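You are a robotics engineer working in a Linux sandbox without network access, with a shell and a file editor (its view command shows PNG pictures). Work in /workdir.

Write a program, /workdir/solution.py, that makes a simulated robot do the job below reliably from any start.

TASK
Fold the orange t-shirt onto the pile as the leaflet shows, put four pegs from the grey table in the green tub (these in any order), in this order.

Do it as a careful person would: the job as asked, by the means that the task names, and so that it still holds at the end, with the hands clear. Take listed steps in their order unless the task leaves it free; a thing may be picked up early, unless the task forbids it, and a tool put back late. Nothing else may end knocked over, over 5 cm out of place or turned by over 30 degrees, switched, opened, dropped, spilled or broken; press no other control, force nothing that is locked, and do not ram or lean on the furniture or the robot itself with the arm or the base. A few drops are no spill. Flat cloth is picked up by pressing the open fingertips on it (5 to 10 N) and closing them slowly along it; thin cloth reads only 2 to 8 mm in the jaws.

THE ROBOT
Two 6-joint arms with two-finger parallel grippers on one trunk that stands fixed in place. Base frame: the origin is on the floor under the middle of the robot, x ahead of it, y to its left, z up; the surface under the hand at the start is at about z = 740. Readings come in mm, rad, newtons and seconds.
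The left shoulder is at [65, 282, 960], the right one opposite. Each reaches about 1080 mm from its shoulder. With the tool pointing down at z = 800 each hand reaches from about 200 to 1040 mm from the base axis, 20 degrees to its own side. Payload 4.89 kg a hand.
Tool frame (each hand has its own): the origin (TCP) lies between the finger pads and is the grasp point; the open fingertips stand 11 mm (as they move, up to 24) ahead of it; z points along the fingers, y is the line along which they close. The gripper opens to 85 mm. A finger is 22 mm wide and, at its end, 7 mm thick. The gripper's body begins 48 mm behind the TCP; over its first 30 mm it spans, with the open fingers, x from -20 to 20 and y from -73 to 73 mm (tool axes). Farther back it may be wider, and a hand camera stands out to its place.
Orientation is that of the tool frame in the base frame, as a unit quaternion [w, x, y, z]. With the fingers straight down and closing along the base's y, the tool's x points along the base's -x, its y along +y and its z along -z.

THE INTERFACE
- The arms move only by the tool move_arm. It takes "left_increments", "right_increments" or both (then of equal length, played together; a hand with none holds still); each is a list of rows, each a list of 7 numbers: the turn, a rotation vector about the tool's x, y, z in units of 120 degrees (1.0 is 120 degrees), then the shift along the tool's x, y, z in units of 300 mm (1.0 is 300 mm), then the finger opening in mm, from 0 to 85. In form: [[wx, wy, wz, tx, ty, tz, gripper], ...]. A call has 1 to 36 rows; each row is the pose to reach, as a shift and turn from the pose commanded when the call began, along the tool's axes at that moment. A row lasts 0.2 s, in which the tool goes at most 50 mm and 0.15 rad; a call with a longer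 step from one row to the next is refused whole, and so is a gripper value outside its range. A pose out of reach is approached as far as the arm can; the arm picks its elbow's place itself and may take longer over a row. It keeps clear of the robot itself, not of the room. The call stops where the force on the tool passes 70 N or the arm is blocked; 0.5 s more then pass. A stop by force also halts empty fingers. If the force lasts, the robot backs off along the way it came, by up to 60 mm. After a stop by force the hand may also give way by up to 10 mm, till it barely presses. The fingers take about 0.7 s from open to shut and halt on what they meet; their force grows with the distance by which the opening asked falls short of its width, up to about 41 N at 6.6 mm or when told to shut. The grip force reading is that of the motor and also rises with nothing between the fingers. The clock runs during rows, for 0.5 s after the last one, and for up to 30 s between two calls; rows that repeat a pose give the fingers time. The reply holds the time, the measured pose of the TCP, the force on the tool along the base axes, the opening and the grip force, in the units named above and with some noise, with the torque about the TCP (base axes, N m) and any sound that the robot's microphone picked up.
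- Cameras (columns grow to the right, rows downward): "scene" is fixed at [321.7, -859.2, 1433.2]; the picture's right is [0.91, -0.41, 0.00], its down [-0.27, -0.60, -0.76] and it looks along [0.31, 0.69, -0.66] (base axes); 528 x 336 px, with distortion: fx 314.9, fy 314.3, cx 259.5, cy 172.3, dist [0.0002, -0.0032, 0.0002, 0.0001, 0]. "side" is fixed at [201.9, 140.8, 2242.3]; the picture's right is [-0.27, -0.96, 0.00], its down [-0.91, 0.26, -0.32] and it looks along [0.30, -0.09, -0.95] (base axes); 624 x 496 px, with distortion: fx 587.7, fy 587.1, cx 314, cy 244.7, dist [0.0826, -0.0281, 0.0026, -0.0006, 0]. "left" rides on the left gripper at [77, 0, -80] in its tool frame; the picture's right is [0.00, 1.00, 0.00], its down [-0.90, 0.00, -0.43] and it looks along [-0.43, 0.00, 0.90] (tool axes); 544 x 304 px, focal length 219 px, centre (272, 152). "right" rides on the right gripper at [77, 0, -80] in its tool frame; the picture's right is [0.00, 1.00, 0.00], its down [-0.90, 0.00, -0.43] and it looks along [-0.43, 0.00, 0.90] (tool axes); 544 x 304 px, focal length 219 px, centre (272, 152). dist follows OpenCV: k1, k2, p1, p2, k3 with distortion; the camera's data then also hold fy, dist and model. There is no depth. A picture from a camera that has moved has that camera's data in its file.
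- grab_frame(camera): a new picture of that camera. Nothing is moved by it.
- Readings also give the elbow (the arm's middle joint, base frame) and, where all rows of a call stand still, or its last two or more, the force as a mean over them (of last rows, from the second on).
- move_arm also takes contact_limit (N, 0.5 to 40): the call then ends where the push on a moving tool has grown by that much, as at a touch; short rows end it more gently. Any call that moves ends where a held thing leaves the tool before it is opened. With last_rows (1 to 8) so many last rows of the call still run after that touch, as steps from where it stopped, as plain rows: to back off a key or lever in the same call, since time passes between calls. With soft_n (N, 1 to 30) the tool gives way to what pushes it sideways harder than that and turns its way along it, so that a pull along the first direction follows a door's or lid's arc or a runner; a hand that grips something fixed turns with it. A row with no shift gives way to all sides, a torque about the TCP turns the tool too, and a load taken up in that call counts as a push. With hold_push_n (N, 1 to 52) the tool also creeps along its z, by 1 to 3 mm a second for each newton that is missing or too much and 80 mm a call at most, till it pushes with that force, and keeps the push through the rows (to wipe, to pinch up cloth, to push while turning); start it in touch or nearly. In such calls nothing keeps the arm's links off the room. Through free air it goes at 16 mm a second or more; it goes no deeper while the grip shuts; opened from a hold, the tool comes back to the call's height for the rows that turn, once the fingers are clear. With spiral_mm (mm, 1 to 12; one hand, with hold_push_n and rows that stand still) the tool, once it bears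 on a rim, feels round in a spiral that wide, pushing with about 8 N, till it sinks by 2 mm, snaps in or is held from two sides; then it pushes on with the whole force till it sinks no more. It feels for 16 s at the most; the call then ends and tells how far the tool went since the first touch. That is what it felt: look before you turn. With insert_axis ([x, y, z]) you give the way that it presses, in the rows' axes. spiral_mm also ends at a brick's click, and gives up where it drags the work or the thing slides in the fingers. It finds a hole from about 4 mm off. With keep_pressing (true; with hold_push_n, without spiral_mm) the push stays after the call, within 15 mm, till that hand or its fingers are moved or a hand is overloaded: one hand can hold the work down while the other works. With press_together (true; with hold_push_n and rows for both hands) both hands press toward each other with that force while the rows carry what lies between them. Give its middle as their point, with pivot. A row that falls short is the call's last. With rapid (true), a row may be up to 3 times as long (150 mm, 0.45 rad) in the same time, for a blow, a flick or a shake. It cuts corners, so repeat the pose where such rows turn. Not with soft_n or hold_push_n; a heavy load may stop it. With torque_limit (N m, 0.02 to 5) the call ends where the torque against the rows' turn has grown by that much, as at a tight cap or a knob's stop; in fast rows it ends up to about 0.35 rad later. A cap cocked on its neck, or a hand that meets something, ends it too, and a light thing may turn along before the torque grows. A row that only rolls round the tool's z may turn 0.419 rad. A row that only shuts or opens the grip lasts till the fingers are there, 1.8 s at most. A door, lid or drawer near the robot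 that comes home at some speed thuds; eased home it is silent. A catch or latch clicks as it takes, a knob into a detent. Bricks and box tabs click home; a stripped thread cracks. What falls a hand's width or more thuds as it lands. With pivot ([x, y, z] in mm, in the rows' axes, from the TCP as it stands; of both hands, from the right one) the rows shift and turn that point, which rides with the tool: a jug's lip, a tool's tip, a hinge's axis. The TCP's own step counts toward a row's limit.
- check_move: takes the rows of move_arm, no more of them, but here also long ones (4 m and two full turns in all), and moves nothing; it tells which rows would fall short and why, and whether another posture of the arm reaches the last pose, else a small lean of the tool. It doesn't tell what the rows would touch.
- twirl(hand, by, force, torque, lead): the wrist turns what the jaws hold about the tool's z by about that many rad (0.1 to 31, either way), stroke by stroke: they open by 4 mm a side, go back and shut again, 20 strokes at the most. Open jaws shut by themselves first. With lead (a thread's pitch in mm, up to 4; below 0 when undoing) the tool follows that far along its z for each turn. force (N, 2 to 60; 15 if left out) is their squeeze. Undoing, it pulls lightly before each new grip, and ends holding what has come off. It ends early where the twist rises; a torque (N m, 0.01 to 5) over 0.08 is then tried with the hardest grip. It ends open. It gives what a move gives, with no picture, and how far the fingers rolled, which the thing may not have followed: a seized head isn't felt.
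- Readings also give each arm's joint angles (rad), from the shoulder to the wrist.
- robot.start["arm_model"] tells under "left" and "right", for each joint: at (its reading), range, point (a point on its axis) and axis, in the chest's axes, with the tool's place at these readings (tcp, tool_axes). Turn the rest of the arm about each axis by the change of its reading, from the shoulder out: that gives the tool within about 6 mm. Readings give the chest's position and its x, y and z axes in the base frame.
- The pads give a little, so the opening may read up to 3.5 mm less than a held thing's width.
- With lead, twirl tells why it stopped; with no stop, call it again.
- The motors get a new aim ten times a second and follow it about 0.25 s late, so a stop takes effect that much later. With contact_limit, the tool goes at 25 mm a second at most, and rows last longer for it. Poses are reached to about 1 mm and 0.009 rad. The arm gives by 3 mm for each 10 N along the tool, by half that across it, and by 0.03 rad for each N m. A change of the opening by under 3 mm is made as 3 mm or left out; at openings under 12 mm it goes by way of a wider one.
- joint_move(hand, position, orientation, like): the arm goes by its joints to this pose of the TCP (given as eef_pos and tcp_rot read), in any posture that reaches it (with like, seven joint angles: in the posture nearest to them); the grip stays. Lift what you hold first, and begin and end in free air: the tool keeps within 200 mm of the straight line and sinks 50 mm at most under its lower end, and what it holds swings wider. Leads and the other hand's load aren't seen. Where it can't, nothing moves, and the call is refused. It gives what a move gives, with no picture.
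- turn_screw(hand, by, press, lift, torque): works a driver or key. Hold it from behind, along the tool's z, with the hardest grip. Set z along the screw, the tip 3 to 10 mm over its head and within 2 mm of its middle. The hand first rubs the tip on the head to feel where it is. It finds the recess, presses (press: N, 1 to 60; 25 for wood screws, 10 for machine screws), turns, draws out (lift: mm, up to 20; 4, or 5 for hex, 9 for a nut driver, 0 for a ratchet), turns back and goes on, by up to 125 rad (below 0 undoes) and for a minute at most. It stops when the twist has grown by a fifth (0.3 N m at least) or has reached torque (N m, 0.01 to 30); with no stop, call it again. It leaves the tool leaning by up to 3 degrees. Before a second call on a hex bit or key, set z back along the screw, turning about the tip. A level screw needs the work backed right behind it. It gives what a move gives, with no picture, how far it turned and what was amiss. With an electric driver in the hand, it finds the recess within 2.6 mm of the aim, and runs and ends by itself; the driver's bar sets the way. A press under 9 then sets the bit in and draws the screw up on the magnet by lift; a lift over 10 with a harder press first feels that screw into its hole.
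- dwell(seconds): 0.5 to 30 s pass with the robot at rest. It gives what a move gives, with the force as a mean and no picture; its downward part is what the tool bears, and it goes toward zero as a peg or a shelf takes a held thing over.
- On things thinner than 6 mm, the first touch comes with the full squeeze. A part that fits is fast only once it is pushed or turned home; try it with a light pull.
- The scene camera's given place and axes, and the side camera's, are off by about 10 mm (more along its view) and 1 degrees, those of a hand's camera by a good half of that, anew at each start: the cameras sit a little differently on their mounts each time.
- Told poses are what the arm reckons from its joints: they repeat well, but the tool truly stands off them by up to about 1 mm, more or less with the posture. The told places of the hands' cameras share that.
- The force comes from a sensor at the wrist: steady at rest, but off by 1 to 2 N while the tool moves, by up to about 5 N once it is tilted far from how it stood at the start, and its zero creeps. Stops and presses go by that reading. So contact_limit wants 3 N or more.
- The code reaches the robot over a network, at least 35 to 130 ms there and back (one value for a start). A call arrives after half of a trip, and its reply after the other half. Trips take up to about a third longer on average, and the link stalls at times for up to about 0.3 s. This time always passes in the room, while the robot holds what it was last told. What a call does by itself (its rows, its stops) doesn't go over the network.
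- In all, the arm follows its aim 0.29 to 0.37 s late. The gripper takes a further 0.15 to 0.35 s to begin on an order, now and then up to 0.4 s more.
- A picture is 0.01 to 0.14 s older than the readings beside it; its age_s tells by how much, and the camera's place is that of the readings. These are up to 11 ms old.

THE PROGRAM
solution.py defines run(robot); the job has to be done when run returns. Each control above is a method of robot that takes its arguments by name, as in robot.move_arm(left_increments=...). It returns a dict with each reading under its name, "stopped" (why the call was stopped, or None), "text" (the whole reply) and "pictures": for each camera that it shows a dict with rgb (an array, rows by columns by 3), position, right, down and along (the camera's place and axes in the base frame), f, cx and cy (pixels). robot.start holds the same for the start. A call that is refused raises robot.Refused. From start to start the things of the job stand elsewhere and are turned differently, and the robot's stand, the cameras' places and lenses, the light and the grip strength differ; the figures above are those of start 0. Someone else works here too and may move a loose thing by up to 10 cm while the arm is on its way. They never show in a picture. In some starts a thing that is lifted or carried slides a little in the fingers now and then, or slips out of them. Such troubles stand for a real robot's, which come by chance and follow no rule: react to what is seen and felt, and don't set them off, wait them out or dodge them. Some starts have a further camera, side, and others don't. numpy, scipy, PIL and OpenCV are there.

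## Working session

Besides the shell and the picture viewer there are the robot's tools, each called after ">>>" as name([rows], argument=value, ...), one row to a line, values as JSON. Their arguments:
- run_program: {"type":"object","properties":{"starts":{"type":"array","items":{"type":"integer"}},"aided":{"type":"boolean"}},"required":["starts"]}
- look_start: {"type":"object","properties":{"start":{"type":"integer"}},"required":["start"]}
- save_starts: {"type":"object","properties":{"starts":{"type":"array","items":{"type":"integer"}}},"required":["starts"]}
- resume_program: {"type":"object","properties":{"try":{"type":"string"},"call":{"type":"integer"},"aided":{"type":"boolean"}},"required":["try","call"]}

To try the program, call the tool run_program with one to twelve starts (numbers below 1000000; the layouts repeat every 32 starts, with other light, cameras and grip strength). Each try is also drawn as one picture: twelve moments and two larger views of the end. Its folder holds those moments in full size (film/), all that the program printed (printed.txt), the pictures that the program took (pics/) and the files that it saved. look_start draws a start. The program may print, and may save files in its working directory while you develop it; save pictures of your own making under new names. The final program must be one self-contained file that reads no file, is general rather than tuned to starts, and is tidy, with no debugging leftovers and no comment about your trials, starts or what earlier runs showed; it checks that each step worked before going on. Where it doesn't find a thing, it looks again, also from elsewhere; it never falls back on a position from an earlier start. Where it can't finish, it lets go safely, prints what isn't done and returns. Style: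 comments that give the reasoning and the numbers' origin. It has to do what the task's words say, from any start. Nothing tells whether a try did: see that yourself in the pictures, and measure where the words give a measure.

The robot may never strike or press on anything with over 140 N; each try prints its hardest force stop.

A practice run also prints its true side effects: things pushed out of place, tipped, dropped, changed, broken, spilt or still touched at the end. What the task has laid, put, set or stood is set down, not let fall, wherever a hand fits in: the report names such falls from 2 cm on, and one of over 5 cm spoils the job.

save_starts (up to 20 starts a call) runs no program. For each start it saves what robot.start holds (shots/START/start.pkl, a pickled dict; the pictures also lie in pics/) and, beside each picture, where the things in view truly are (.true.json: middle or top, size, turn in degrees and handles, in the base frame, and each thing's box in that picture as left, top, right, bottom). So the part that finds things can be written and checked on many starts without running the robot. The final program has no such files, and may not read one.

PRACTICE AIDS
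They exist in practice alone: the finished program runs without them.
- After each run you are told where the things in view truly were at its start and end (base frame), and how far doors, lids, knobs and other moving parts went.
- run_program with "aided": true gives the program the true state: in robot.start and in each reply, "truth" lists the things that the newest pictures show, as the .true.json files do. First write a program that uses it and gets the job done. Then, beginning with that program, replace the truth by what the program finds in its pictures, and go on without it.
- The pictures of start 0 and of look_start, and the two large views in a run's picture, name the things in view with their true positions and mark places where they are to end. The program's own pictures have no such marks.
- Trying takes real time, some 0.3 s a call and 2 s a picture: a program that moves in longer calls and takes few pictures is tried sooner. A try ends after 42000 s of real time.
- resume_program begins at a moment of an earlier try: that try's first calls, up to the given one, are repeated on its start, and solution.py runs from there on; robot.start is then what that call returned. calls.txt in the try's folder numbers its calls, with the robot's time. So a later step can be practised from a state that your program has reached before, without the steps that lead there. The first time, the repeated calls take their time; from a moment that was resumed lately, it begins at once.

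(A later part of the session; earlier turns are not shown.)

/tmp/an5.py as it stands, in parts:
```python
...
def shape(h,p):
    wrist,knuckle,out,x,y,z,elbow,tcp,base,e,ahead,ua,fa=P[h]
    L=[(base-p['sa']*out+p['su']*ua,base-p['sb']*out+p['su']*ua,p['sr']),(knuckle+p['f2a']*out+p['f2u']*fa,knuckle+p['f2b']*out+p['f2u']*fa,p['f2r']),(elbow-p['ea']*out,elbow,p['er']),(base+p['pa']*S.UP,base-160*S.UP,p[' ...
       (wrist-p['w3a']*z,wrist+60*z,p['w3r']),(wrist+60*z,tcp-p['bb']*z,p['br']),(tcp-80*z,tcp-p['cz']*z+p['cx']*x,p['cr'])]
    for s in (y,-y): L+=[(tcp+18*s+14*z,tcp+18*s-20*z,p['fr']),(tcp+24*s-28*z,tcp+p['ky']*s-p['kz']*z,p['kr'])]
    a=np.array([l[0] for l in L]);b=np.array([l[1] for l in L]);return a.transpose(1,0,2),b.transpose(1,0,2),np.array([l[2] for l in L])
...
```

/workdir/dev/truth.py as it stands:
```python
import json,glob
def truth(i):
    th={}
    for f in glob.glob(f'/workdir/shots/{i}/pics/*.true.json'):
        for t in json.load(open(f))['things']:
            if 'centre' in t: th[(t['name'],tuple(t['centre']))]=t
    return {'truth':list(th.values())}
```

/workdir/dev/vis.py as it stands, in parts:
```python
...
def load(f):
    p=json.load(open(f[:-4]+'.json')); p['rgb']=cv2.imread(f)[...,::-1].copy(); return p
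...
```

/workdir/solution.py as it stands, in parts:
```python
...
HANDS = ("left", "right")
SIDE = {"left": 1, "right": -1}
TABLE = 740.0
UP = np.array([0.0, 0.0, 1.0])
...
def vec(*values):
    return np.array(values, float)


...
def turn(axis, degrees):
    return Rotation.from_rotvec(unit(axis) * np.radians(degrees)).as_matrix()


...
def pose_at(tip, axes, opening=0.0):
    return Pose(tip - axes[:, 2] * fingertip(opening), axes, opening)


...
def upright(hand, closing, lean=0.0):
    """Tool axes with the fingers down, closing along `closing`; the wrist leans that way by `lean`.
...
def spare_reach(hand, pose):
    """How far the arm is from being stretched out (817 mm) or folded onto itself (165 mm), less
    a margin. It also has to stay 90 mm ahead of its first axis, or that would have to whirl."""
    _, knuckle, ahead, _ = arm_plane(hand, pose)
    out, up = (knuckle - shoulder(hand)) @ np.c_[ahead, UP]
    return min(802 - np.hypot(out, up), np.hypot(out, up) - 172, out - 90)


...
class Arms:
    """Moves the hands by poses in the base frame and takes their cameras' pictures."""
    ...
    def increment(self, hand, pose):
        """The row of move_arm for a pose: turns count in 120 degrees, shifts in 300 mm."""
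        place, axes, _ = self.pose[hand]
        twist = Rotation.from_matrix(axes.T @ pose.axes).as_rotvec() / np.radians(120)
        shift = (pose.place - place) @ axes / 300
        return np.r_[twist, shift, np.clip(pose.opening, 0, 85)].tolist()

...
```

```bash
cd /workdir; cat src/d_place.py src/f_pegs.py; tail -20 runs/034_start1003/calls.txt; ls runs/034_start1003/film runs/034_start1003/pics | tail -60
```

```text
# ----------------------------------------------------------------------------------- workplace

SHIRT_UNDONE = "the shirt does not lie neatly on the pile"
PEGS_UNDONE = "not all pegs are in the tub"
PILE_ASTRAY = "the pile is not back in its place"


class Workplace:
    """The arms, where the things were last seen, and what is still to be done."""

    def __init__(self, robot):
        self.robot, self.arms = robot, Arms(robot)
        # `front` is at the middle of the shirt's near edge, with u away from the robot.
        self.front = self.shirt = self.pile = self.tub = self.leaflet = None
        self.pegs, self.pile_top, self.farthest = [], PILE_TOP, 0
        self.undone = {SHIRT_UNDONE, PEGS_UNDONE}

    def room(self, *more, pegs=True):
        """All that the arms must keep off, as a tree of points."""
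        parts = [vec(0, 0, 0), *more] + [block(PEG, peg, PEG_TOP) for peg in self.pegs if pegs]
        if self.pile:
            parts.append(block(PILE * 1.08, self.pile, self.pile_top))
        if self.tub:
            parts.append(block(TUB, self.tub, TUB_TOP))
        if self.leaflet:
            # The stand is a solid wedge, so that no way leads through it.
            depth, b, z = np.mgrid[0:1:14j, -1:1:43j, 0:LEAFLET_TOP:28j].reshape(3, -1)
            a = LEAFLET_SLOPE * z + depth * LEAFLET_DEPTH * (1 - z / LEAFLET_TOP)
            parts.append(self.leaflet.at(a, b * (LEAFLET_HALF + 5), z))
            # A screen stands behind the table: little is known to be free past the last thing.
            self.farthest = max(self.farthest, np.vstack(parts)[:, 0].max())
            screen = Frame((self.farthest + 20, 0), 0)
            parts.append(screen.at(0, *np.mgrid[-999:999:20, 0:700:20].reshape(2, -1)))
        return cKDTree(np.vstack(parts))

    def travel(self, goals, height=110):
        self.arms.travel(goals, self.room(), height)

    def stand_by(self, *hands):
        """Takes hands out of the way, each to its own side."""
        self.travel({hand: pose_at(self.front.at(150, SIDE[hand] * 380, 220),
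                                   upright(hand, self.front.v), 60) for hand in hands})

    def look(self, frame, *places, hands=HANDS):
        """Pictures from the camera places (a, b, z, yaw) in `frame`, which the right hand mirrors.

        The hands tilt back by 12 degrees, so that the cameras look more nearly straight down.
        """
        views = []
        for a, b, z, yaw in places:
            goals = {}
            for hand in hands:
                axes = turn(UP, frame.yaw + SIDE[hand] * yaw) @ turn(vec(0, 1, 0), 180 + 12)
                tcp = frame.at(a, SIDE[hand] * b, z) - axes @ CAMERA
                goals[hand] = Pose(tcp, axes, 85)
            self.travel(goals)
            views += [self.arms.view(hand) for hand in hands]
        return views

    def find_shirt(self):
        """Finds the spread shirt, and sets the hands' cameras right by it."""
        views = [View(picture, 85 if camera in HANDS else None)
                 for camera, picture in self.robot.start["pictures"].items()]
        for _ in range(3):
            found = [patch for view in views for patch in patches([view], "orange", 1.5, 3)]
            middle = max(found, key=len).mean(0) if found else vec(600, 0, TABLE)
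            views = self.look(Frame(middle, 0), (-90, 200, 480, 0))
            shirt, share = find_outline(views, "orange", SHIRT, 1.5)
            if share > 0.45:
                break
        else:
            raise Trouble("no spread orange t-shirt is to be seen")
        self.front = shirt.moved(SHIRT_LENGTH, 0, 180)
        if abs(self.front.yaw) > 45:
            raise Trouble("the shirt's hem is not toward the robot")
        views = self.look(self.front, (130, 200, 480, 0), (200, 240, 340, -90), (30, 170, 260, -45))
        self.shirt, self.arms.mounts = calibrate(list(zip(HANDS * 3, views)), shirt)
        self.front = self.shirt.moved(SHIRT_LENGTH, 0, 180)

    def look_round(self, shift=0):
        """Finds pile, tub, leaflet and pegs. With `shift` the cameras stand elsewhere."""
        places = [(80, 420), (290, 420), (500, 420), (450, 140)]
        views = self.look(self.front, *[(a - shift, b - shift, 470, 0) for a, b in places])
        pile, share = find_outline(views[:4], "blue", PILE, PILE_TOP - 8)
        self.pile = pile if share > 0.5 else self.pile
        tub, share = find_outline(views, "green", TUB, TUB_TOP)
        self.tub = tub if share > 0.5 else self.tub
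        self.leaflet = find_leaflet(views[-2:], self.front.moved(SHIRT_LENGTH)) or self.leaflet
        # Of each peg the sighting from the nearest camera is kept. Those in the tub are done, and
        # the leaflet's stand has a foot of the same colour.
        sightings = [(np.linalg.norm(peg.origin - view.place), peg)
                     for view in views for peg in find_pegs(view)]
        self.pegs = []
        for _, peg in sorted(sightings, key=lambda sighting: sighting[0]):
            free = all(depth_in(outline, frame, peg.origin[None])[0] < -5
                       for outline, frame in ((TUB, self.tub), (STAND, self.leaflet)) if frame)
            if free and all(np.linalg.norm(peg.origin - p.origin) > 18 for p in self.pegs):
                self.pegs.append(peg)

    def find_things(self):
        for shift in (0, 60, -40):
            self.look_round(shift)
            if self.pile and self.tub and self.leaflet:
                return
        raise Trouble("the pile, the green tub or the leaflet is not to be seen")

    def see_shirt(self, outline, z, least=0.55):
        """Fits an outline to the shirt, looking from elsewhere if less than the share `least` of
        its rim fits. Gives the views."""
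        half = outline[:, 0].max() / 2
        middle = Frame(self.shirt.at(half, 0), self.front.yaw)
        for place in ((-90, 170, 200 + 1.3 * half, 0), (-130, 200, 480, -20)):
            views = self.look(middle, place)
            frame, share = fit_outline(views, "orange", outline, self.shirt, z)
            if share <= least:
                frame, share = find_outline(views, "orange", outline, z, [self.shirt.yaw])
            if share > least:
                self.shirt = frame
                return views
        raise Trouble("the shirt has not the shape that it should have now")

    def let_go(self):
        """Lowers what a hand still holds till it touches, opens, and draws the hands up."""
        arms = self.arms
        for hand in HANDS:
            pose = arms.pose[hand]
            if pose.opening < 1.5 < arms.width(hand):
                low = pose_at(level(pose.tip, 3), pose.axes)
                arms.go({hand: [low]}, contact_limit=5)
            pose = arms.pose[hand]._replace(opening=max(pose.opening, 30))
            high = level(pose.tip, max(150, pose.tip[2] - TABLE))
            arms.go({hand: [pose] * 3 + [pose_at(high, pose.axes, pose.opening)]})


# ---------------------------------------------------------------------------------------- pegs

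# Places in the tub as (a, b, turn, height): two side by side on its floor, with room for a
# finger between them, and two across those. Farther out the knuckles would meet the rim.
TUB_PLACES = ((0, 16, 0, 3), (0, -16, 0, 3), (20, 0, 45, 19), (-20, 0, 45, 19))
PEG_OPENING = 40


def peg_grasp(work, hand, peg):
    """The most upright pose at the peg that the arm reaches and that has room; None if none has.

    A lean along the peg costs little. A lean across it lifts one finger and counts double.
    """
    others = [block(PEG, other, PEG_TOP) for other in work.pegs if other is not peg]
    room, best, least = work.room(*others, pegs=False), None, np.inf
    for along, across, a in product(range(-45, 46, 5), range(-25, 26, 5), (0, 15, -15)):
        cost = abs(along) + 2 * abs(across) + 0.5 * abs(a)
        axes = turn(peg.v, along) @ upright(hand, peg.v, across)
        # Shut on the peg, the fingertips' lowest corner is 2 mm above the table.
        z = 2 + Pose(peg.origin, axes, PEG_TOP - 2).droop
        pose = pose_at(peg.at(a, 0, z), axes, PEG_OPENING)
        if cost < least and spare_reach(hand, pose) > 4:
            margin = clearance(room, hand, pose)
            cost += 3 * max(0, 15 - margin)
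            if margin > 0 and cost < least:
                best, least = pose, cost
    return best


def pick_peg(work, hand, peg):
    """Takes a peg and lifts it. Gives the pose of the grasp and the peg's frame."""
    arms = work.arms
    for _ in range(3):
        # From close above, the peg is measured again, till it is where the hand was bound for.
        grasp = peg_grasp(work, hand, peg)
        if grasp is None:
            raise Trouble("a peg can't be reached")
        work.travel({hand: backed(grasp, 70)._replace(opening=60)})
        expected, found = peg.origin, find_pegs(arms.view(hand))
        peg = min(found, key=lambda p: np.linalg.norm(p.origin - expected), default=None)
        if peg is None or np.linalg.norm(peg.origin - expected) > 120:
            raise Trouble("a peg is not where it was")
        work.pegs = [peg] + [other for other in work.pegs
                             if cdist([other.origin], [expected, peg.origin]).min() > 12]
        if np.linalg.norm(peg.origin - expected) < 12:
            break
    grasp = peg_grasp(work, hand, peg)
    if grasp is None:
        raise Trouble("a peg can't be reached")
    arms.go({hand: [backed(grasp, 22)] * 2})
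    arms.go({hand: [grasp]}, contact_limit=8)
    arms.go({hand: [arms.pose[hand]._replace(opening=0.0)] * 4})
    if not 9 < arms.width(hand) < 20:
        raise Trouble("the fingers missed a peg")
    grasp = arms.pose[hand]
    work.pegs.remove(peg)
    arms.go({hand: [backed(grasp, 45)]}, speed=150)
    return grasp, peg


def holding(hand, grasp, peg, place, z):
    """The pose that has the peg at `place` and z higher than it lay. Of the two turns about the
    upright that do so, it takes that with the camera where `upright` has it."""
    poses = []
    for yaw in (place.yaw - peg.yaw, place.yaw - peg.yaw + 180):
        spin = turn(UP, yaw)
        tip = place.origin + spin @ (grasp.tip - peg.origin) + UP * z
        poses.append(pose_at(tip, spin @ grasp.axes))
    return max(poses, key=lambda pose: pose.axes[:, 0] @ vec(-1, 0.6 * SIDE[hand], 0))


def carry_peg(work, hand, goal):
    """Carries low, and round the pile: a peg that slips then falls on the table, and not far."""
    vias = [work.front.at(a, b) for a, b in product((60, 220, 380), range(-600, 601, 150))]
    work.arms.travel({hand: goal}, work.room(block(PILE * 1.2, work.pile, 130)), 80, vias)
    if work.arms.width(hand) < 9:
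        raise Trouble("a peg slipped from the fingers")


def set_down(work, hand, pose):
    """Lowers the peg till it touches, at most 6 mm past `pose`, and lets it go there. If it
    touches over 25 mm too early it is on the tub's rim, and is kept."""
    arms = work.arms
    arms.go({hand: [pose._replace(place=pose.place - 6 * UP)]}, contact_limit=4)
    if arms.pose[hand].place[2] > pose.place[2] + 25:
        return False
    down = arms.pose[hand]._replace(opening=26.0)
    arms.go({hand: [down] * 4 + [pose_at(level(down.tip, 110), down.axes, 26.0)]}, speed=150)
    return True


def pass_on(work, hand, peg):
    """Lays a peg on the free place where the shirt was, within easy reach of both hands."""
    grasp, peg = pick_peg(work, hand, peg)
    room = work.room()
    places = [Frame(work.front.at(a, b), peg.yaw + yaw)
              for a, b, yaw in product((120, 200, 280), (-100, 0, 100), range(0, 180, 45))]

    def fit(place):
        pose = holding(hand, grasp, peg, place, 25)
        straight = [pose_at(place.origin, upright(h, place.v)) for h in HANDS]
        return (min(clearance(room, hand, pose), spare_reach(hand, pose),
                    *(spare_reach(h, p) for h, p in zip(HANDS, straight))) - 0.1 * tilt(pose))

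    place = max(places, key=fit)
    carry_peg(work, hand, holding(hand, grasp, peg, place, 15))
    if not set_down(work, hand, holding(hand, grasp, peg, place, 0)):
        raise Trouble("something lies where a peg was to be set down")
    work.pegs.append(place)
    work.stand_by(hand)
    return place


def put_in_tub(work, hand, peg, slot):
    grasp, peg = pick_peg(work, hand, peg)
    a, b, yaw, z = slot
    for _ in range(4):
        # The tub is measured from above the place; if it has moved, the hand follows it.
        expected = work.tub
        carry_peg(work, hand, holding(hand, grasp, peg, expected.moved(a, b, yaw), 85))
        work.tub, share = fit_outline([work.arms.view(hand)], "green", TUB, expected, TUB_TOP)
        if share < 0.35:
            work.tub = expected
            above = work.front.moved(*work.front.local(expected.origin)[:2]).at(-40, 0, 300)
            carry_peg(work, hand, pose_at(above, upright(hand, work.front.v)))
            tub, share = find_outline([work.arms.view(hand)], "green", TUB, TUB_TOP)
            work.tub = tub if share > 0.4 else expected
        elif np.linalg.norm(work.tub.origin - expected.origin) < 15:
            place = work.tub.moved(a, b, yaw)
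            work.arms.go({hand: [holding(hand, grasp, peg, place, TUB_TOP + 12)]})
            if set_down(work, hand, holding(hand, grasp, peg, place, z)):
                return
    raise Trouble("a peg can't be set down in the tub")


def move_peg(work, peg, slot):
    """The hand next to the tub puts the peg in. A peg that this hand can't take upright is first
    passed on, since a leaning hand doesn't fit into the tub."""
    filler = nearer_hand(work.tub)
    grasps = {hand: peg_grasp(work, hand, peg) for hand in HANDS}
    leans = {hand: np.inf if grasp is None else tilt(grasp) for hand, grasp in grasps.items()}
    if leans[filler] > 8:
        hand = min(HANDS, key=leans.get)
        if hand != filler:
            work.stand_by(filler)
        peg = pass_on(work, hand, peg)
    put_in_tub(work, filler, peg, slot)


def clear_pegs(work):
    """Puts the pegs in the tub, till four went in and a look round shows none on the table."""
    count = 0
    for shift in (0, 60, 0, -40, 0, 60, 0, -40):
        work.look_round(shift)
        if count >= 4 and not work.pegs:
            work.undone.remove(PEGS_UNDONE)
            return
        try:
            work.stand_by(*HANDS)
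            while work.pegs:
                peg = min(work.pegs, key=lambda p: np.linalg.norm(p.origin - work.tub.origin))
                move_peg(work, peg, TUB_PLACES[min(count, 3)])
                count += 1
        except Trouble as trouble:
            print(f"Looking again, because {trouble}.")
            work.let_go()
    raise Trouble(f"{count} pegs went in and {len(work.pegs)} more are to be seen")


def run(robot):
    work = Workplace(robot)
    try:
        work.find_shirt()
        work.find_things()
        fold_shirt(work)
        pile_shirt(work)
        clear_pegs(work)
    except (Trouble, robot.Refused) as trouble:
        print(f"Giving up, because {trouble}.")
        try:
            work.let_go()
        except (Trouble, robot.Refused) as trouble:
            print(f"The hands could not be drawn clear: {trouble}.")
    if work.undone:
        print(f"Not done: {'; '.join(sorted(work.undone))}.")
    else:
        print("The shirt is on the pile and the pegs are in the tub.")
66 91.3 s move_arm
67 91.3 s grab_frame
68 91.4 s grab_frame
69 95.0 s move_arm
70 95.1 s grab_frame
71 95.2 s grab_frame
72 96.6 s move_arm
73 99.7 s move_arm
74 104.6 s move_arm
75 106.3 s move_arm
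76 108.3 s move_arm
77 110.3 s move_arm
78 114.4 s move_arm
79 114.4 s grab_frame
80 114.5 s grab_frame
81 116.6 s move_arm
82 116.6 s grab_frame
83 116.7 s grab_frame
84 118.3 s move_arm
85 119.9 s move_arm
016_left.json
016_left.png
017_right.json
017_right.png
019_left.json
019_left.png
020_right.json
020_right.png
023_left.json
023_left.png
024_right.json
024_right.png
026_left.json
026_left.png
027_right.json
027_right.png
030_left.json
030_left.png
031_right.json
031_right.png
033_left.json
033_left.png
034_right.json
034_right.png
046_left.json
046_left.png
047_right.json
047_right.png
049_left.json
049_left.png
050_right.json
050_right.png
053_right.json
053_right.png
054_left.json
054_left.png
065_left.json
065_left.png
066_right.json
066_right.png
069_left.json
069_left.png
070_right.json
070_right.png
081_left.json
081_left.png
082_right.json
082_right.png
085_left.json
085_left.png
086_right.json
086_right.png
096_left.json
096_left.png
097_right.json
097_right.png
100_left.json
100_left.png
101_right.json
101_right.png
```

View /workdir/runs/034_start1003/film.png

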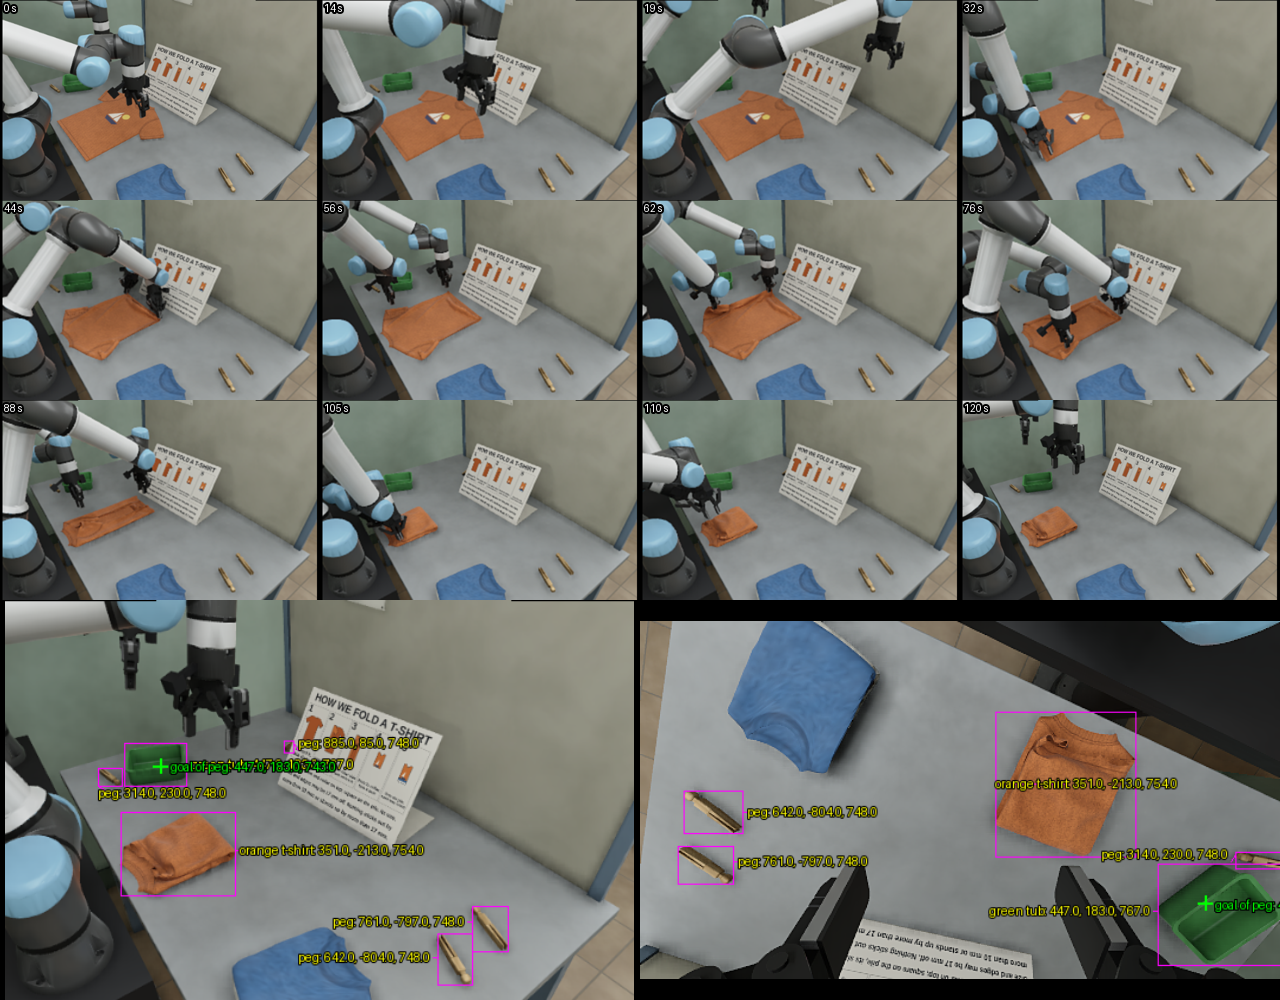

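```bash
cd /workdir; ls dev; cat dev/build.sh; cat dev/o_log.py; cat dev/dry.py; cat dev/dryall.sh; ls runs/034_start1003/film
```

```text
build.sh
dry.py
dryall.sh
e1.py
e2.py
e3.py
e4.py
e5.py
e6.py
e7.py
finals.py
flips.py
kin.py
leaf.pkl
leaves.py
lib.py
lib2.py
mont.py
o_flip.py
o_flip2.py
o_log.py
o_probe.py
o_rel.py
o_rel2.py
o_rel3.py
o_side.py
o_stub.py
o_survey.py
o_var.py
relpics.py
replay.py
seecheck.py
shape.py
stages.py
sub.py
tile.py
tops.py
truth.py
vis.py
#!/bin/bash
# usage: build.sh [overlay ...]
cd /workdir; cat src/*.py "$@" > solution.py; python -m pyflakes solution.py 2>/dev/null; python -c "import solution"


import traceback as _tb, time as _time
_LOG = []
def _where():
    n = [f.name for f in _tb.extract_stack() if f.filename.endswith("solution.py")]
    return ".".join(x for x in n if x not in ("run", "go", "fold_shirt", "pile_shirt", "clear_pegs", "_where", "_go", "_note", "_run", "_view"))
def _note(*a):
    with open("log.txt", "a") as f: print(*a, file=f)
_go0 = Arms.go
_N = [0, _time.time()]
def _go(self, ways, *a, **o):
    try:
        _go0(self, ways, *a, **o)
    finally:
        r = self.reply
        _note(f"{r['t']:.1f} {_time.time()-_N[1]:.0f}s", _where(), *[f"{h[0]} tip{np.round(self.pose[h].tip - vec(0,0,TABLE)).astype(int)} err{np.round(vec(*r[h+'_eef_pos'])-ways[h][-1].place,1) if ways[h][-1] else None} w{r[h+'_grip_width']} f{np.round(r[h+'_contact_force']).astype(int)}" for h in ways], r.get("stopped") or "",
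              [l for l in r.get("text", "").split("\n") if l and not l.startswith(("t:", "left_", "right_", "chest", "left joints", "right joints"))] or "")
Arms.go = _go
_view0 = Arms.view
def _view(self, hand):
    v = _view0(self, hand); _N[0] += 1; _note("   pic", _N[0], hand, _where()); return v
Arms.view = _view
_misfit0 = misfit_on_pile
def misfit_on_pile(work):
    g = work.robot.grab_frame; last = {}
    class R:
        def __getattr__(s, k): return getattr(work.robot, k)
        def grab_frame(s, **k): last["r"] = r = g(**k); return r
    work.arms.robot = R()
    try:
        m = _misfit0(work)
    finally:
        work.arms.robot = work.robot
    _note("PILE", work.pile.origin.round(1), round(work.pile.yaw, 1), "misfit", m.round())
    for t in last["r"].get("truth", []):
        if "shirt" in t["name"]: _note("TRUTH", t)
    _oblique(work)
    return m
def _oblique(work):
    try:
        work.stand_by(*HANDS)
        for hand, d in (("left", vec(0, 1, 0)),):
            axes = turn(np.cross(UP, d), 50) @ np.c_[d, np.cross(-UP, d), -UP]
            work.travel({hand: pose_at(work.pile.origin + d * 215 + UP * 45, axes, 85)}); work.arms.view(hand)
    except Trouble as t: _note("no oblique", t)
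def _probe(work, tag):
    r = work.robot.grab_frame(camera="scene"); P = work.pile
    for t in r.get("truth", []):
        if "orange" in t["name"]:
            c = P.local(np.array([list(c[:2]) + [740] for c in t["corners"]]))[:, :2].round().astype(int).tolist()
            _note("PROBE", tag, sorted(c, key=lambda p: (p[0] > 0, p[1])), t["top_z"])
"""fake robot: kinematics, flat rendering and a state machine for the cloth"""
import sys,pickle,io,contextlib,os,traceback; sys.path[:0]=['/workdir','/workdir/dev']
import numpy as np, cv2
from scipy.spatial.transform import Rotation as Rot
import solution as S, lib
from solution import Frame, vec, TABLE
from truth import truth
LEAF=pickle.load(open('/workdir/dev/leaf.pkl','rb')) if os.path.exists('/workdir/dev/leaf.pkl') else {}
def world(i):
    T=truth(i); F=lib.true_frame(T); front=Frame(F.o,F.yaw)
    p=sorted(lib.truth_of(T,'folded t-shirt'),key=lambda t:-t['centre'][2])
    pile=Frame(p[0]['centre'],p[0]['yaw']+90) if p else front.moved(170,-385,-5)
    t=lib.truth_of(T,'green tub')[0]
    leaf=Frame(LEAF[i][:2],LEAF[i][2]) if i in LEAF else front.moved(490,0 if i not in (8,12,27) else -60)
    return front,pile,Frame(t['centre'],t['yaw']),leaf,[Frame(p['centre'],p['yaw']) for p in lib.truth_of(T,'peg')]
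LAST={}; _pp=S.pinch_poses
def pp(spots,*a): LAST.update(spots); return _pp(spots,*a)
S.pinch_poses=pp
class Fake:
    class Refused(Exception): pass
    def __init__(s,i):
        s.start=pickle.load(open(f'/workdir/shots/{i}/start.pkl','rb')); s.r=dict(s.start); s.r['stopped']=None; s.r['text']=''
        s.front,s.pile,s.tub,s.leaf,s.pegs=world(i); s.shirt=s.front.moved(433,0,180); s.stage=0; s.shape=S.SHIRT; s.z=1.5
        s.n=0; s.rows=0; s.pics=0; s.log={}; s.hold={h:None for h in S.HANDS}; s.pose={h:S.Pose(vec(*s.r[h+'_eef_pos']),lib.qmat(s.r[h+'_tcp_rot']),85.) for h in S.HANDS}
        s.notes=[]; s.mkroom()
    def mkroom(s):
        w=S.Workplace.__new__(S.Workplace); w.pegs=[]; w.farthest=0; w.pile,w.tub,w.leaflet,w.pile_top=s.pile,s.tub,s.leaf,42
        d=w.room().data; d=d[(S.depth_in(S.TUB,s.tub,d)<5)]; s.room=S.cKDTree(d[d[:,0]<d[:,0].max()-.1])
    def where(s):
        n=[f.name for f in traceback.extract_stack() if f.filename.endswith('solution.py')]
        return '.'.join(x[:9] for x in n if x not in('run','go','fold_shirt','clear_pegs','move_peg'))
    def note(s,k,v): s.log[k]=min(s.log.get(k,(999,'')),(round(v),s.where()))
    def move_arm(s,left_increments=None,right_increments=None,**kw):
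        s.n+=1; rows={h:r for h,r in (('left',left_increments),('right',right_increments)) if r}; p0=dict(s.pose); k=3 if kw.get('rapid') else 1
        n=len(next(iter(rows.values()))); assert n<=36 and all(len(r)==n for r in rows.values()); s.rows+=n+3
        for j in range(n):
            for h in rows:
                r=rows[h][j]; a=p0[h]; q=S.Pose(a.place+a.axes@np.array(r[3:6])*300,a.axes@Rot.from_rotvec(np.array(r[:3])*np.radians(120)).as_matrix(),r[6]); o=s.pose[h]
                assert np.linalg.norm(q.place-o.place)<=50*k and Rot.from_matrix(q.axes.T@o.axes).magnitude()<=.15*k,(s.n,h,'step')
                s.pose[h]=q; s.note('reach',S.spare_reach(h,q))
                if 'slide_pil' in s.where() and 'travel' not in s.where() and q.tip[2]<TABLE+20:
                    ab=s.pile.local(q.tip)[:2]; pen=vec(124.5,104.5)-abs(ab); k_=np.argmin(pen)
                    if pen.min()>0:
                        d=np.eye(2)[k_]*-np.sign(ab)*pen; s.pile=s.pile.moved(*d); s.slid=getattr(s,'slid',0)+d; s.most=max(getattr(s,'most',d),s.slid,key=np.linalg.norm); s.mkroom(); s.note('pushtilt',-S.tilt(q))
                        if s.stage==5: s.shirt=s.pile.moved(99.5,0,180)
                else: s.note('room',S.clearance(s.room,h,q if isinstance(s.hold[h],tuple) else q._replace(opening=max(q.opening,.1))))
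                _,_,ahead,left=S.arm_plane(h,q); e=np.cross(q.axes[:,2],left); roll=np.degrees(np.arctan2(np.cross(-e,q.axes[:,0])@q.axes[:,2],-e@q.axes[:,0])); s.note('roll',175-abs(roll))
                if q.opening<1 and s.hold[h] is None:
                    if 'hold_push_n' in kw: s.hold[h]='cloth'; s.note('pinchlean',-S.tilt(q)); o_=LAST[h].out; yz=np.degrees(np.arcsin(S.outward(q,o_)[2])); (abs(q.axes[2,0])>.1 or yz>-1 or (s.stage in(1,2) and abs(o_@s.shirt.u)>.7)) and s.notes.append(f"{s.stage}{h[0]}{np.degrees(np.arcsin(q.axes[2,0])):.0f}/{yz:.0f}{'U' if s.stage in(1,2) and abs(o_@s.shirt.u)>.7 else ''}")
                    for p in s.pegs:
                        if np.linalg.norm(p.origin-q.tip)<25 and s.hold[h] is None and 'hold_push_n' not in kw: s.hold[h]=(p,q); S.tilt(q)>8 and s.notes.append(f"P{h[0]}{S.tilt(q):.0f}")
                    if isinstance(s.hold[h],tuple): s.pegs.remove(s.hold[h][0])
            H=[h for h in S.HANDS if s.hold[h]=='cloth']
            if len(H)==2 or (H and s.stage==4):
                if s.stage==4:
                    s.note('laylean',-max(S.tilt(s.pose[h]) for h in H))
                    s.note('far',-s.pile.local(s.pose['right'].tip)[0]); s.aside=len(H)
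                if all(s.pose[h].opening>10 for h in H):
                    s.hold={h:None for h in S.HANDS}; s.stage+=1; mid=(s.pose['left'].tip+s.pose['right'].tip)/2
                    if s.stage==1: s.shirt=s.front.moved(-8,s.front.local(mid)[1]); s.notes.append(f"shift{s.front.local(mid)[1]:.0f}")
                    if s.stage==2: s.shape=S.outline_of(S.OPEN_SIDE,S.FOLDED_SIDE); s.z=3
                    if s.stage==3: s.shape=S.STRIP
                    if s.stage==4: s.shape=S.PACKET; s.z=9
                    if s.stage==5: s.shirt=s.pile.moved(99.5,0,180); s.z=54; s.aside==1 and s.notes.append('ONE')
            for h in rows:
                if isinstance(s.hold[h],tuple) and s.pose[h].opening>20:
                    p,g=s.hold[h]; q=s.pose[h]; M=q.axes@g.axes.T; s.pegs.append(Frame(q.tip+M@(p.origin-g.tip),S.heading(M@p.u))); s.hold[h]=None
            s.note('gap',S.gap(s.pose))
        for h in rows:
            q=s.pose[h]; x=Rot.from_matrix(q.axes).as_quat(); s.r[h+'_eef_pos']=list(q.place); s.r[h+'_tcp_rot']=[x[3],*x[:3]]
            s.r[h+'_grip_width']=q.opening if s.hold[h] is None else 6. if s.hold[h]=='cloth' else 14.
        return dict(s.r)
    def grab_frame(s,camera):
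        s.pics+=1; q=s.pose[camera]; ax=q.axes@S.CAMERA_AXES; pos=q.place+q.axes@S.CAMERA; im=np.full((304*2,544*2,3),150,np.uint8)
        def poly(P,c):
            d=(P-pos)@ax
            c2=[]
            for p,n in zip(d,np.roll(d,-1,0)):
                if p[2]>20: c2.append(p)
                if (p[2]>20)!=(n[2]>20): c2.append(p+(n-p)*(20-p[2])/(n[2]-p[2]))
            if len(c2)<3: return
            d=np.array(c2)
            cv2.fillPoly(im,[np.round((d[:,:2]/d[:,2:]*438+(543.5,303.5))*8).astype(np.int32)],c,shift=3)
        O=(225,118,58)
        if s.stage<5: poly(s.shirt.at(*s.shape.T,s.z),O)
        if s.stage==0: poly(s.shirt.at(*(S.PILE*.4+(170,0)).T,2),(230,230,230))
        for z in (0,34): poly(s.pile.at(*S.PILE.T,z),(70,110,170))
        if s.stage==5: poly(s.shirt.at(*s.shape.T,s.z),O)
        for z in (0,20,40,55): poly(s.tub.at(*(S.TUB*(.86+.14*z/55)).T,z),(50,120,50))
        for p in s.pegs: poly(p.at(*S.PEG.T,8),(190,155,105))
        face=lambda b,z:s.leaf.at(.51*np.array(z),b,z)
        poly(face([-210,210,210,-210],[0,0,265,265]),(235,235,235))
        for b,w in zip((165,82,0,-82,-165),(33,26,14,14,14)): poly(face([b-w,b+w,b+w,b-w],[145,145,185,185]),O)
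        r={}; r['pictures']={camera:dict(rgb=cv2.resize(im,(544,304),interpolation=cv2.INTER_AREA),position=pos,right=ax[:,0],down=ax[:,1],along=ax[:,2],f=219,cx=272,cy=152)}
        return r
if __name__=='__main__':
    for i in map(int,sys.argv[1:]):
        f=Fake(i); out=io.StringIO()
        with contextlib.redirect_stdout(out): S.run(f)
        txt=[l for l in out.getvalue().split('\n') if l and 'are off the' not in l and 'is on the pile and the pegs' not in l and not l.startswith('#')]
        bad={k:v if k in('gap','room','reach','roll') else v[0] for k,v in f.log.items() if (k=='far' and v[0]>-150) or v[0]<dict(gap=12,room=4,reach=-4,roll=25,pinchlean=-999,laylean=-45,far=-999,pushtilt=99)[k]}
        print(i,f.n,bad,' '.join(f.notes),f'slid{f.most.round()}/{f.slid.round()}' if hasattr(f,'slid') else '',txt,flush=True)
#!/bin/bash
cd /workdir; export OMP_NUM_THREADS=1 OPENBLAS_NUM_THREADS=1
L=${@:-$(seq 0 31)}; echo $L | tr ' ' '\n' | xargs -P2 -n2 python dev/dry.py > /tmp/dry.txt 2>&1; sort -n /tmp/dry.txt | cut -c1-330
00_0s.png
01_14s.png
02_19s.png
03_32s.png
04_44s.png
05_56s.png
06_62s.png
07_76s.png
08_88s.png
09_105s.png
10_110s.png
11_120s.png
```

View /workdir/start0/pics/000_side.png

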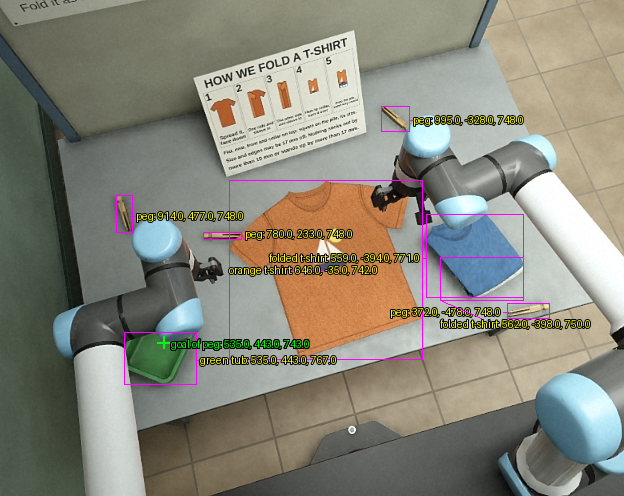

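```bash
cd /workdir; cat dev/o_probe.py; python - <<'E'
import cv2, numpy as np
a=[cv2.imread(f'runs/034_start1003/film/{n}') for n in ('09_105s.png','10_110s.png')]
b=[cv2.imread(f'runs/034_start1003/pics/{n}') for n in ('096_left.png','097_right.png')]
print([x.shape for x in a+b])
w=lambda l:np.hstack([cv2.resize(x,(760,int(760*x.shape[0]/x.shape[1]))) for x in l])
cv2.imwrite('/tmp/m.png',np.vstack([w(a),w(b)]))
E
```

```text
def run(robot):
    import pickle, time
    arms = Arms(robot); rng = np.random.default_rng(int(abs(robot.start["left_eef_pos"][0]) * 10)); out = []
    t0 = time.time()
    while time.time() - t0 < 420:
        P = {}
        mid = vec(rng.uniform(240, 460), rng.uniform(-620, -200), TABLE + rng.uniform(0, 250))
        for h, s in SIDE.items():
            lean = Rotation.from_rotvec(np.r_[rng.normal(0, 10, 2), 0], degrees=True).as_matrix()
            ax = lean @ upright(h, turn(UP, rng.normal(0, 15))[:, 0])
            P[h] = pose_at(mid + vec(rng.normal(0, 30), s * rng.uniform(60, 170), rng.normal(0, 20)), ax, 30.)
        if spare_reach("right", P["right"]) < 0: continue
        ap = turn(UP, rng.uniform(0, 70))[:, 0]
        seq = [{"right": P["right"], "left": P["left"]._replace(place=P["left"].place + ap * d)} for d in np.linspace(140, -64, 35)]
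        seq = [q for q in seq if min(spare_reach(*i) for i in q.items()) > 0]
        if len(seq) < 25 or gap(seq[0]) < 70 or gap(seq[-1]) > 40: continue
        try:
            r = robot.check_move(**{h + "_increments": [arms.increment(h, q[h]) for q in seq] for h in HANDS})
        except robot.Refused as e:
            continue
        out.append(([{h: tuple(q[h]) for h in HANDS} for q in seq], r["text"]))
    pickle.dump(out, open("probe.pkl", "wb")); print(len(out))
[(400, 640, 3), (400, 640, 3), (304, 544, 3), (304, 544, 3)]
```

View /tmp/m.png

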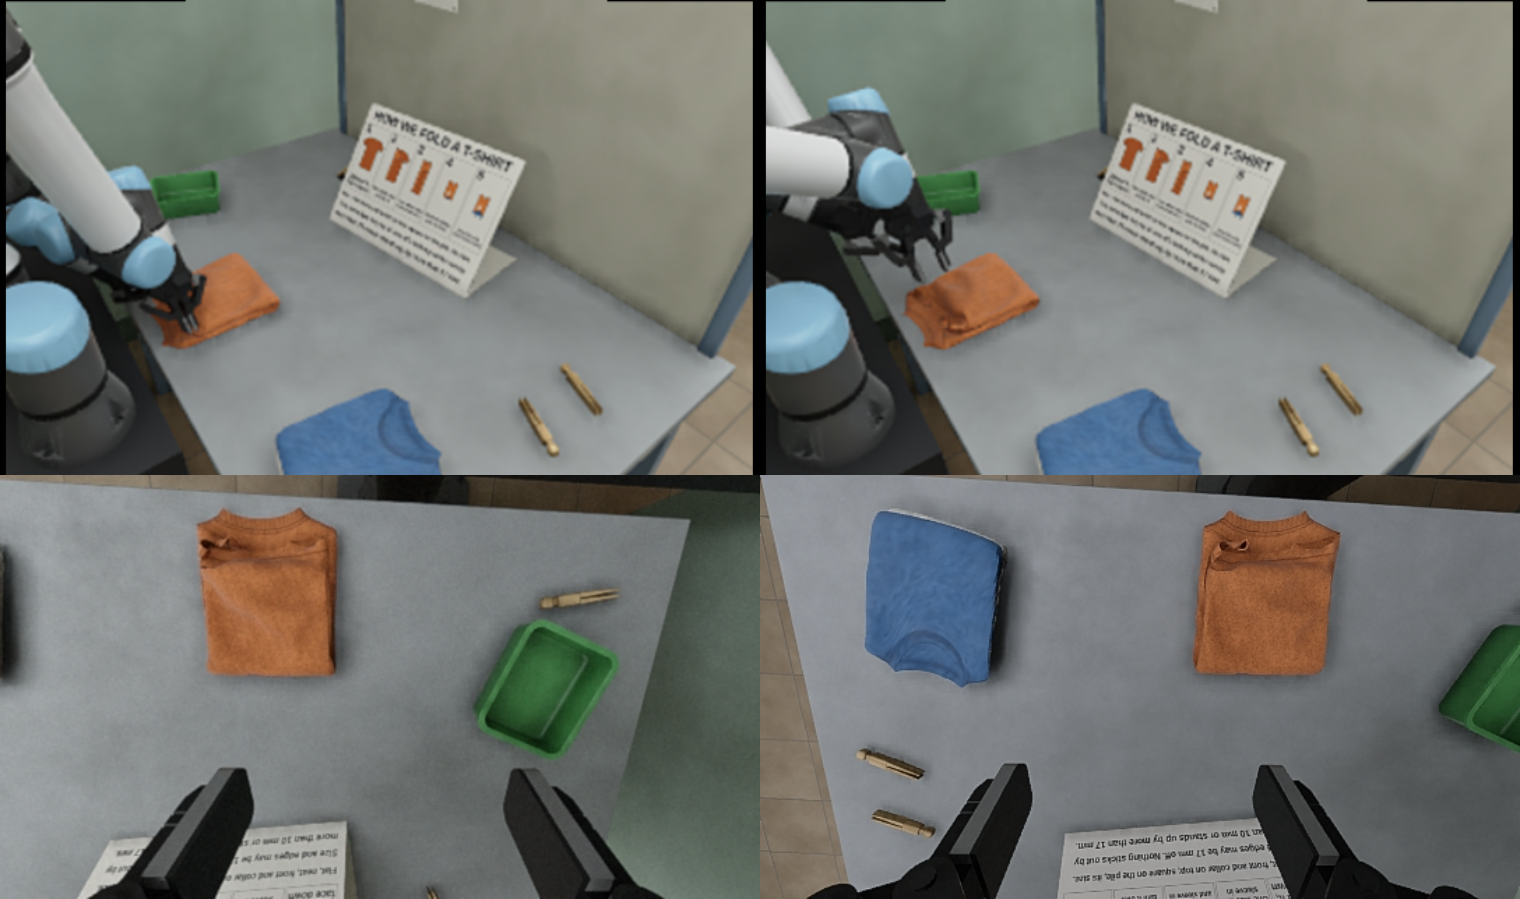

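```bash
cd /workdir; cat > dev/o_body.py <<'E'


def run(robot):
    import pickle, time
    arms = Arms(robot); rng = np.random.default_rng(int(abs(robot.start["left_eef_pos"][0]) * 10)); out = []
    t0 = time.time()
    while time.time() - t0 < 360:
        h = HANDS[rng.integers(2)]
        u = turn(UP, rng.uniform(-30, 30) + 90 * (rng.random() < .3))[:, 0]
        ax = turn(vec(0, 1, 0), -rng.uniform(0, 45)) @ upright(h, u, rng.normal(0, 8))
        y, z = SIDE[h] * rng.uniform(-350, 200), rng.choice([rng.uniform(2, 40), rng.uniform(2, 200)])
        seq = [pose_at(vec(x, y, TABLE + z), ax, 30.) for x in np.linspace(370, 90, 36)]
        seq = [q for q in seq if spare_reach(h, q) > 0]
        if len(seq) < 25: continue
        o = HANDS[h == "left"]
        park = pose_at(vec(600, SIDE[o] * 750, 1000), upright(o, vec(0, 1, 0)), 30.)
        try:
            r = robot.check_move(**{h + "_increments": [arms.increment(h, q) for q in seq], o + "_increments": [arms.increment(o, park)] * len(seq)})
        except robot.Refused as e:
            print(e); continue
        out.append((h, [tuple(q) for q in seq], r["text"]))
    pickle.dump(out, open("probe.pkl", "wb")); print(len(out))
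E
dev/build.sh dev/o_body.py; python - <<'E'
import sys; sys.path.insert(0,'/workdir')
import solution as S, numpy as np
print(S.upright('left',S.vec(1,0,0),-35).round(2)); print((S.turn(S.vec(0,1,0),-35)@S.upright('left',S.vec(1,0,0))).round(2))
E
```

```text
[[ 0.    0.82  0.57]
 [ 1.    0.    0.  ]
 [ 0.    0.57 -0.82]]
[[ 0.    0.82  0.57]
 [ 1.    0.    0.  ]
 [ 0.    0.57 -0.82]]
```

>>> run_program(starts=[11,0], aided=true)

```text
start 11: the program ran to its end; ended at 38 s after 349 calls; force stops 0; side effects: none; picture: runs/035_start11/film.png
truly, at the start (base frame, mm): orange t-shirt middle [471.0, -229.0, 742.0], its own corners (two of the hem, then the upper outer ends) [[231.0, -75.0, 742.0], [249.0, -408.0, 742.0], [600.0, -474.0, 743.0], [571.0, 30.0, 743.0]], the middle of its top edge [674.0, -217.0, 742.0], 100% lying open; peg middle [885.0, 85.0, 748.0], turned -156.0 degrees; green tub top [447.0, 183.0, 743.0], turned 159.0 degrees; peg middle [314.0, 230.0, 748.0], turned 101.0 degrees; peg middle [761.0, -797.0, 748.0], turned -109.0 degrees; peg middle [642.0, -804.0, 748.0], turned 70.0 degrees; folded t-shirt middle [376.0, -688.0, 771.0], turned -102.0 degrees; green tub middle [447.0, 183.0, 767.0], turned 159.0 degrees; leaflet middle [831.0, -287.0, 873.0], turned -81.0 degrees; folded t-shirt middle [372.0, -700.0, 750.0], turned -104.0 degrees
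truly, at the end (base frame, mm): orange t-shirt middle [471.0, -229.0, 742.0], its own corners (two of the hem, then the upper outer ends) [[231.0, -75.0, 742.0], [249.0, -408.0, 742.0], [600.0, -474.0, 743.0], [571.0, 30.0, 743.0]], the middle of its top edge [674.0, -217.0, 742.0], 100% lying open; peg middle [885.0, 85.0, 748.0], turned -156.0 degrees; green tub top [447.0, 183.0, 743.0], turned 159.0 degrees; peg middle [314.0, 230.0, 748.0], turned 101.0 degrees; peg middle [761.0, -797.0, 748.0], turned -109.0 degrees; peg middle [642.0, -804.0, 748.0], turned 70.0 degrees; folded t-shirt middle [376.0, -688.0, 771.0], turned -102.0 degrees; green tub middle [447.0, 183.0, 767.0], turned 159.0 degrees; leaflet middle [831.0, -287.0, 873.0], turned -81.0 degrees; folded t-shirt middle [372.0, -700.0, 750.0], turned -104.0 degrees
349

start 0: the program ran to its end; ended at 41 s after 360 calls; force stops 0; side effects: none; picture: runs/035_start0/film.png
truly, at the start (base frame, mm): orange t-shirt middle [646.0, -35.0, 742.0], its own corners (two of the hem, then the upper outer ends) [[408.0, 121.0, 742.0], [423.0, -211.0, 742.0], [771.0, -281.0, 744.0], [750.0, 218.0, 750.0]], the middle of its top edge [848.0, -26.0, 742.0], 100% lying open; peg middle [995.0, -328.0, 748.0], turned 30.0 degrees; green tub top [535.0, 443.0, 743.0], turned 143.0 degrees; peg middle [914.0, 477.0, 748.0], turned -174.0 degrees; peg middle [780.0, 233.0, 748.0], turned -106.0 degrees; peg middle [372.0, -478.0, 748.0], turned 87.0 degrees; green tub middle [535.0, 443.0, 767.0], turned 143.0 degrees; folded t-shirt middle [559.0, -394.0, 771.0], turned -73.0 degrees; folded t-shirt middle [562.0, -398.0, 750.0], turned -75.0 degrees
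truly, at the end (base frame, mm): orange t-shirt middle [646.0, -35.0, 742.0], its own corners (two of the hem, then the upper outer ends) [[408.0, 121.0, 742.0], [423.0, -211.0, 742.0], [771.0, -281.0, 744.0], [750.0, 218.0, 750.0]], the middle of its top edge [848.0, -26.0, 742.0], 100% lying open; peg middle [995.0, -328.0, 748.0], turned 30.0 degrees; green tub top [535.0, 443.0, 743.0], turned 143.0 degrees; peg middle [914.0, 477.0, 748.0], turned -174.0 degrees; peg middle [780.0, 233.0, 748.0], turned -106.0 degrees; peg middle [372.0, -478.0, 748.0], turned 87.0 degrees; green tub middle [535.0, 443.0, 767.0], turned 143.0 degrees; folded t-shirt middle [559.0, -394.0, 771.0], turned -73.0 degrees; folded t-shirt middle [562.0, -398.0, 750.0], turned -75.0 degrees
360
```

```bash
cd /workdir; cp /tmp/sol_034.py solution.py; python - <<'E'
import pickle,re,collections
D=pickle.load(open('runs/035_start11/probe.pkl','rb'))+pickle.load(open('runs/035_start0/probe.pkl','rb'))
for d in D[:6]: print(d[0],len(d[1]),d[2][:500].replace('\n',' | '),'\n')
print(collections.Counter(re.sub(r'-?[\d.]+','N',d[2])[:150] for d in D).most_common(8))
E
```

```text
right 36 every row is in reach 

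right 36 right hand would fall short: row 11, 12, 13, 14, 15, 16, 17, 18, 19, 20, 21, 22, 23, 24, 25, 26, 27, 28, 29, 30, 31, 32, 33, 34, 35, 36 (row 11: the arm would meet the robot's body; short by 4.0 mm and 0.0 rad; no clear posture reaches the last pose from here) 

right 36 every row is in reach 

left 36 left hand would fall short: row 20, 21, 22, 23, 24, 25, 26, 27, 28, 29, 30, 31, 32, 33, 34, 35, 36 (row 20: the arm would meet the robot's body; short by 3.0 mm and 0.0 rad; no clear posture reaches the last pose from here) 

left 36 every row is in reach 

left 36 every row is in reach 

[('every row is in reach', 107), ('right hand would fall short: row N, N, N, N, N, N, N, N, N, N, N, N, N, N, N, N, N, N, N, N, N, N, N, N, N, N, N, N, N, N, N, N, N, N, N, N (row N: th', 30), ('left hand would fall short: row N, N, N, N, N, N, N, N, N, N, N, N, N, N, N, N, N, N, N, N, N, N, N, N, N, N, N, N, N, N, N, N, N, N, N, N (row N: the', 26), ("right hand would fall short: row N, N, N, N, N, N, N, N, N, N, N, N, N, N, N, N, N (row N: the arm would meet the robot's body; short by N mm and N ra", 21), ("right hand would fall short: row N, N, N, N, N, N, N, N, N, N, N, N, N, N, N, N, N, N, N, N, N, N (row N: the arm would meet the robot's body; short b", 20), ("right hand would fall short: row N, N, N, N, N, N, N, N, N, N, N, N, N, N, N, N, N, N (row N: the arm would meet the robot's body; short by N mm and N", 19), ("left hand would fall short: row N, N, N, N, N, N, N, N, N, N, N, N, N, N, N, N, N (row N: the arm would meet the robot's body; short by N mm and N rad", 17), ("right hand would fall short: row N, N, N, N, N, N, N, N, N, N, N, N, N, N, N, N (row N: the arm would meet the robot's body; short by N mm and N rad; ", 16)]
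```

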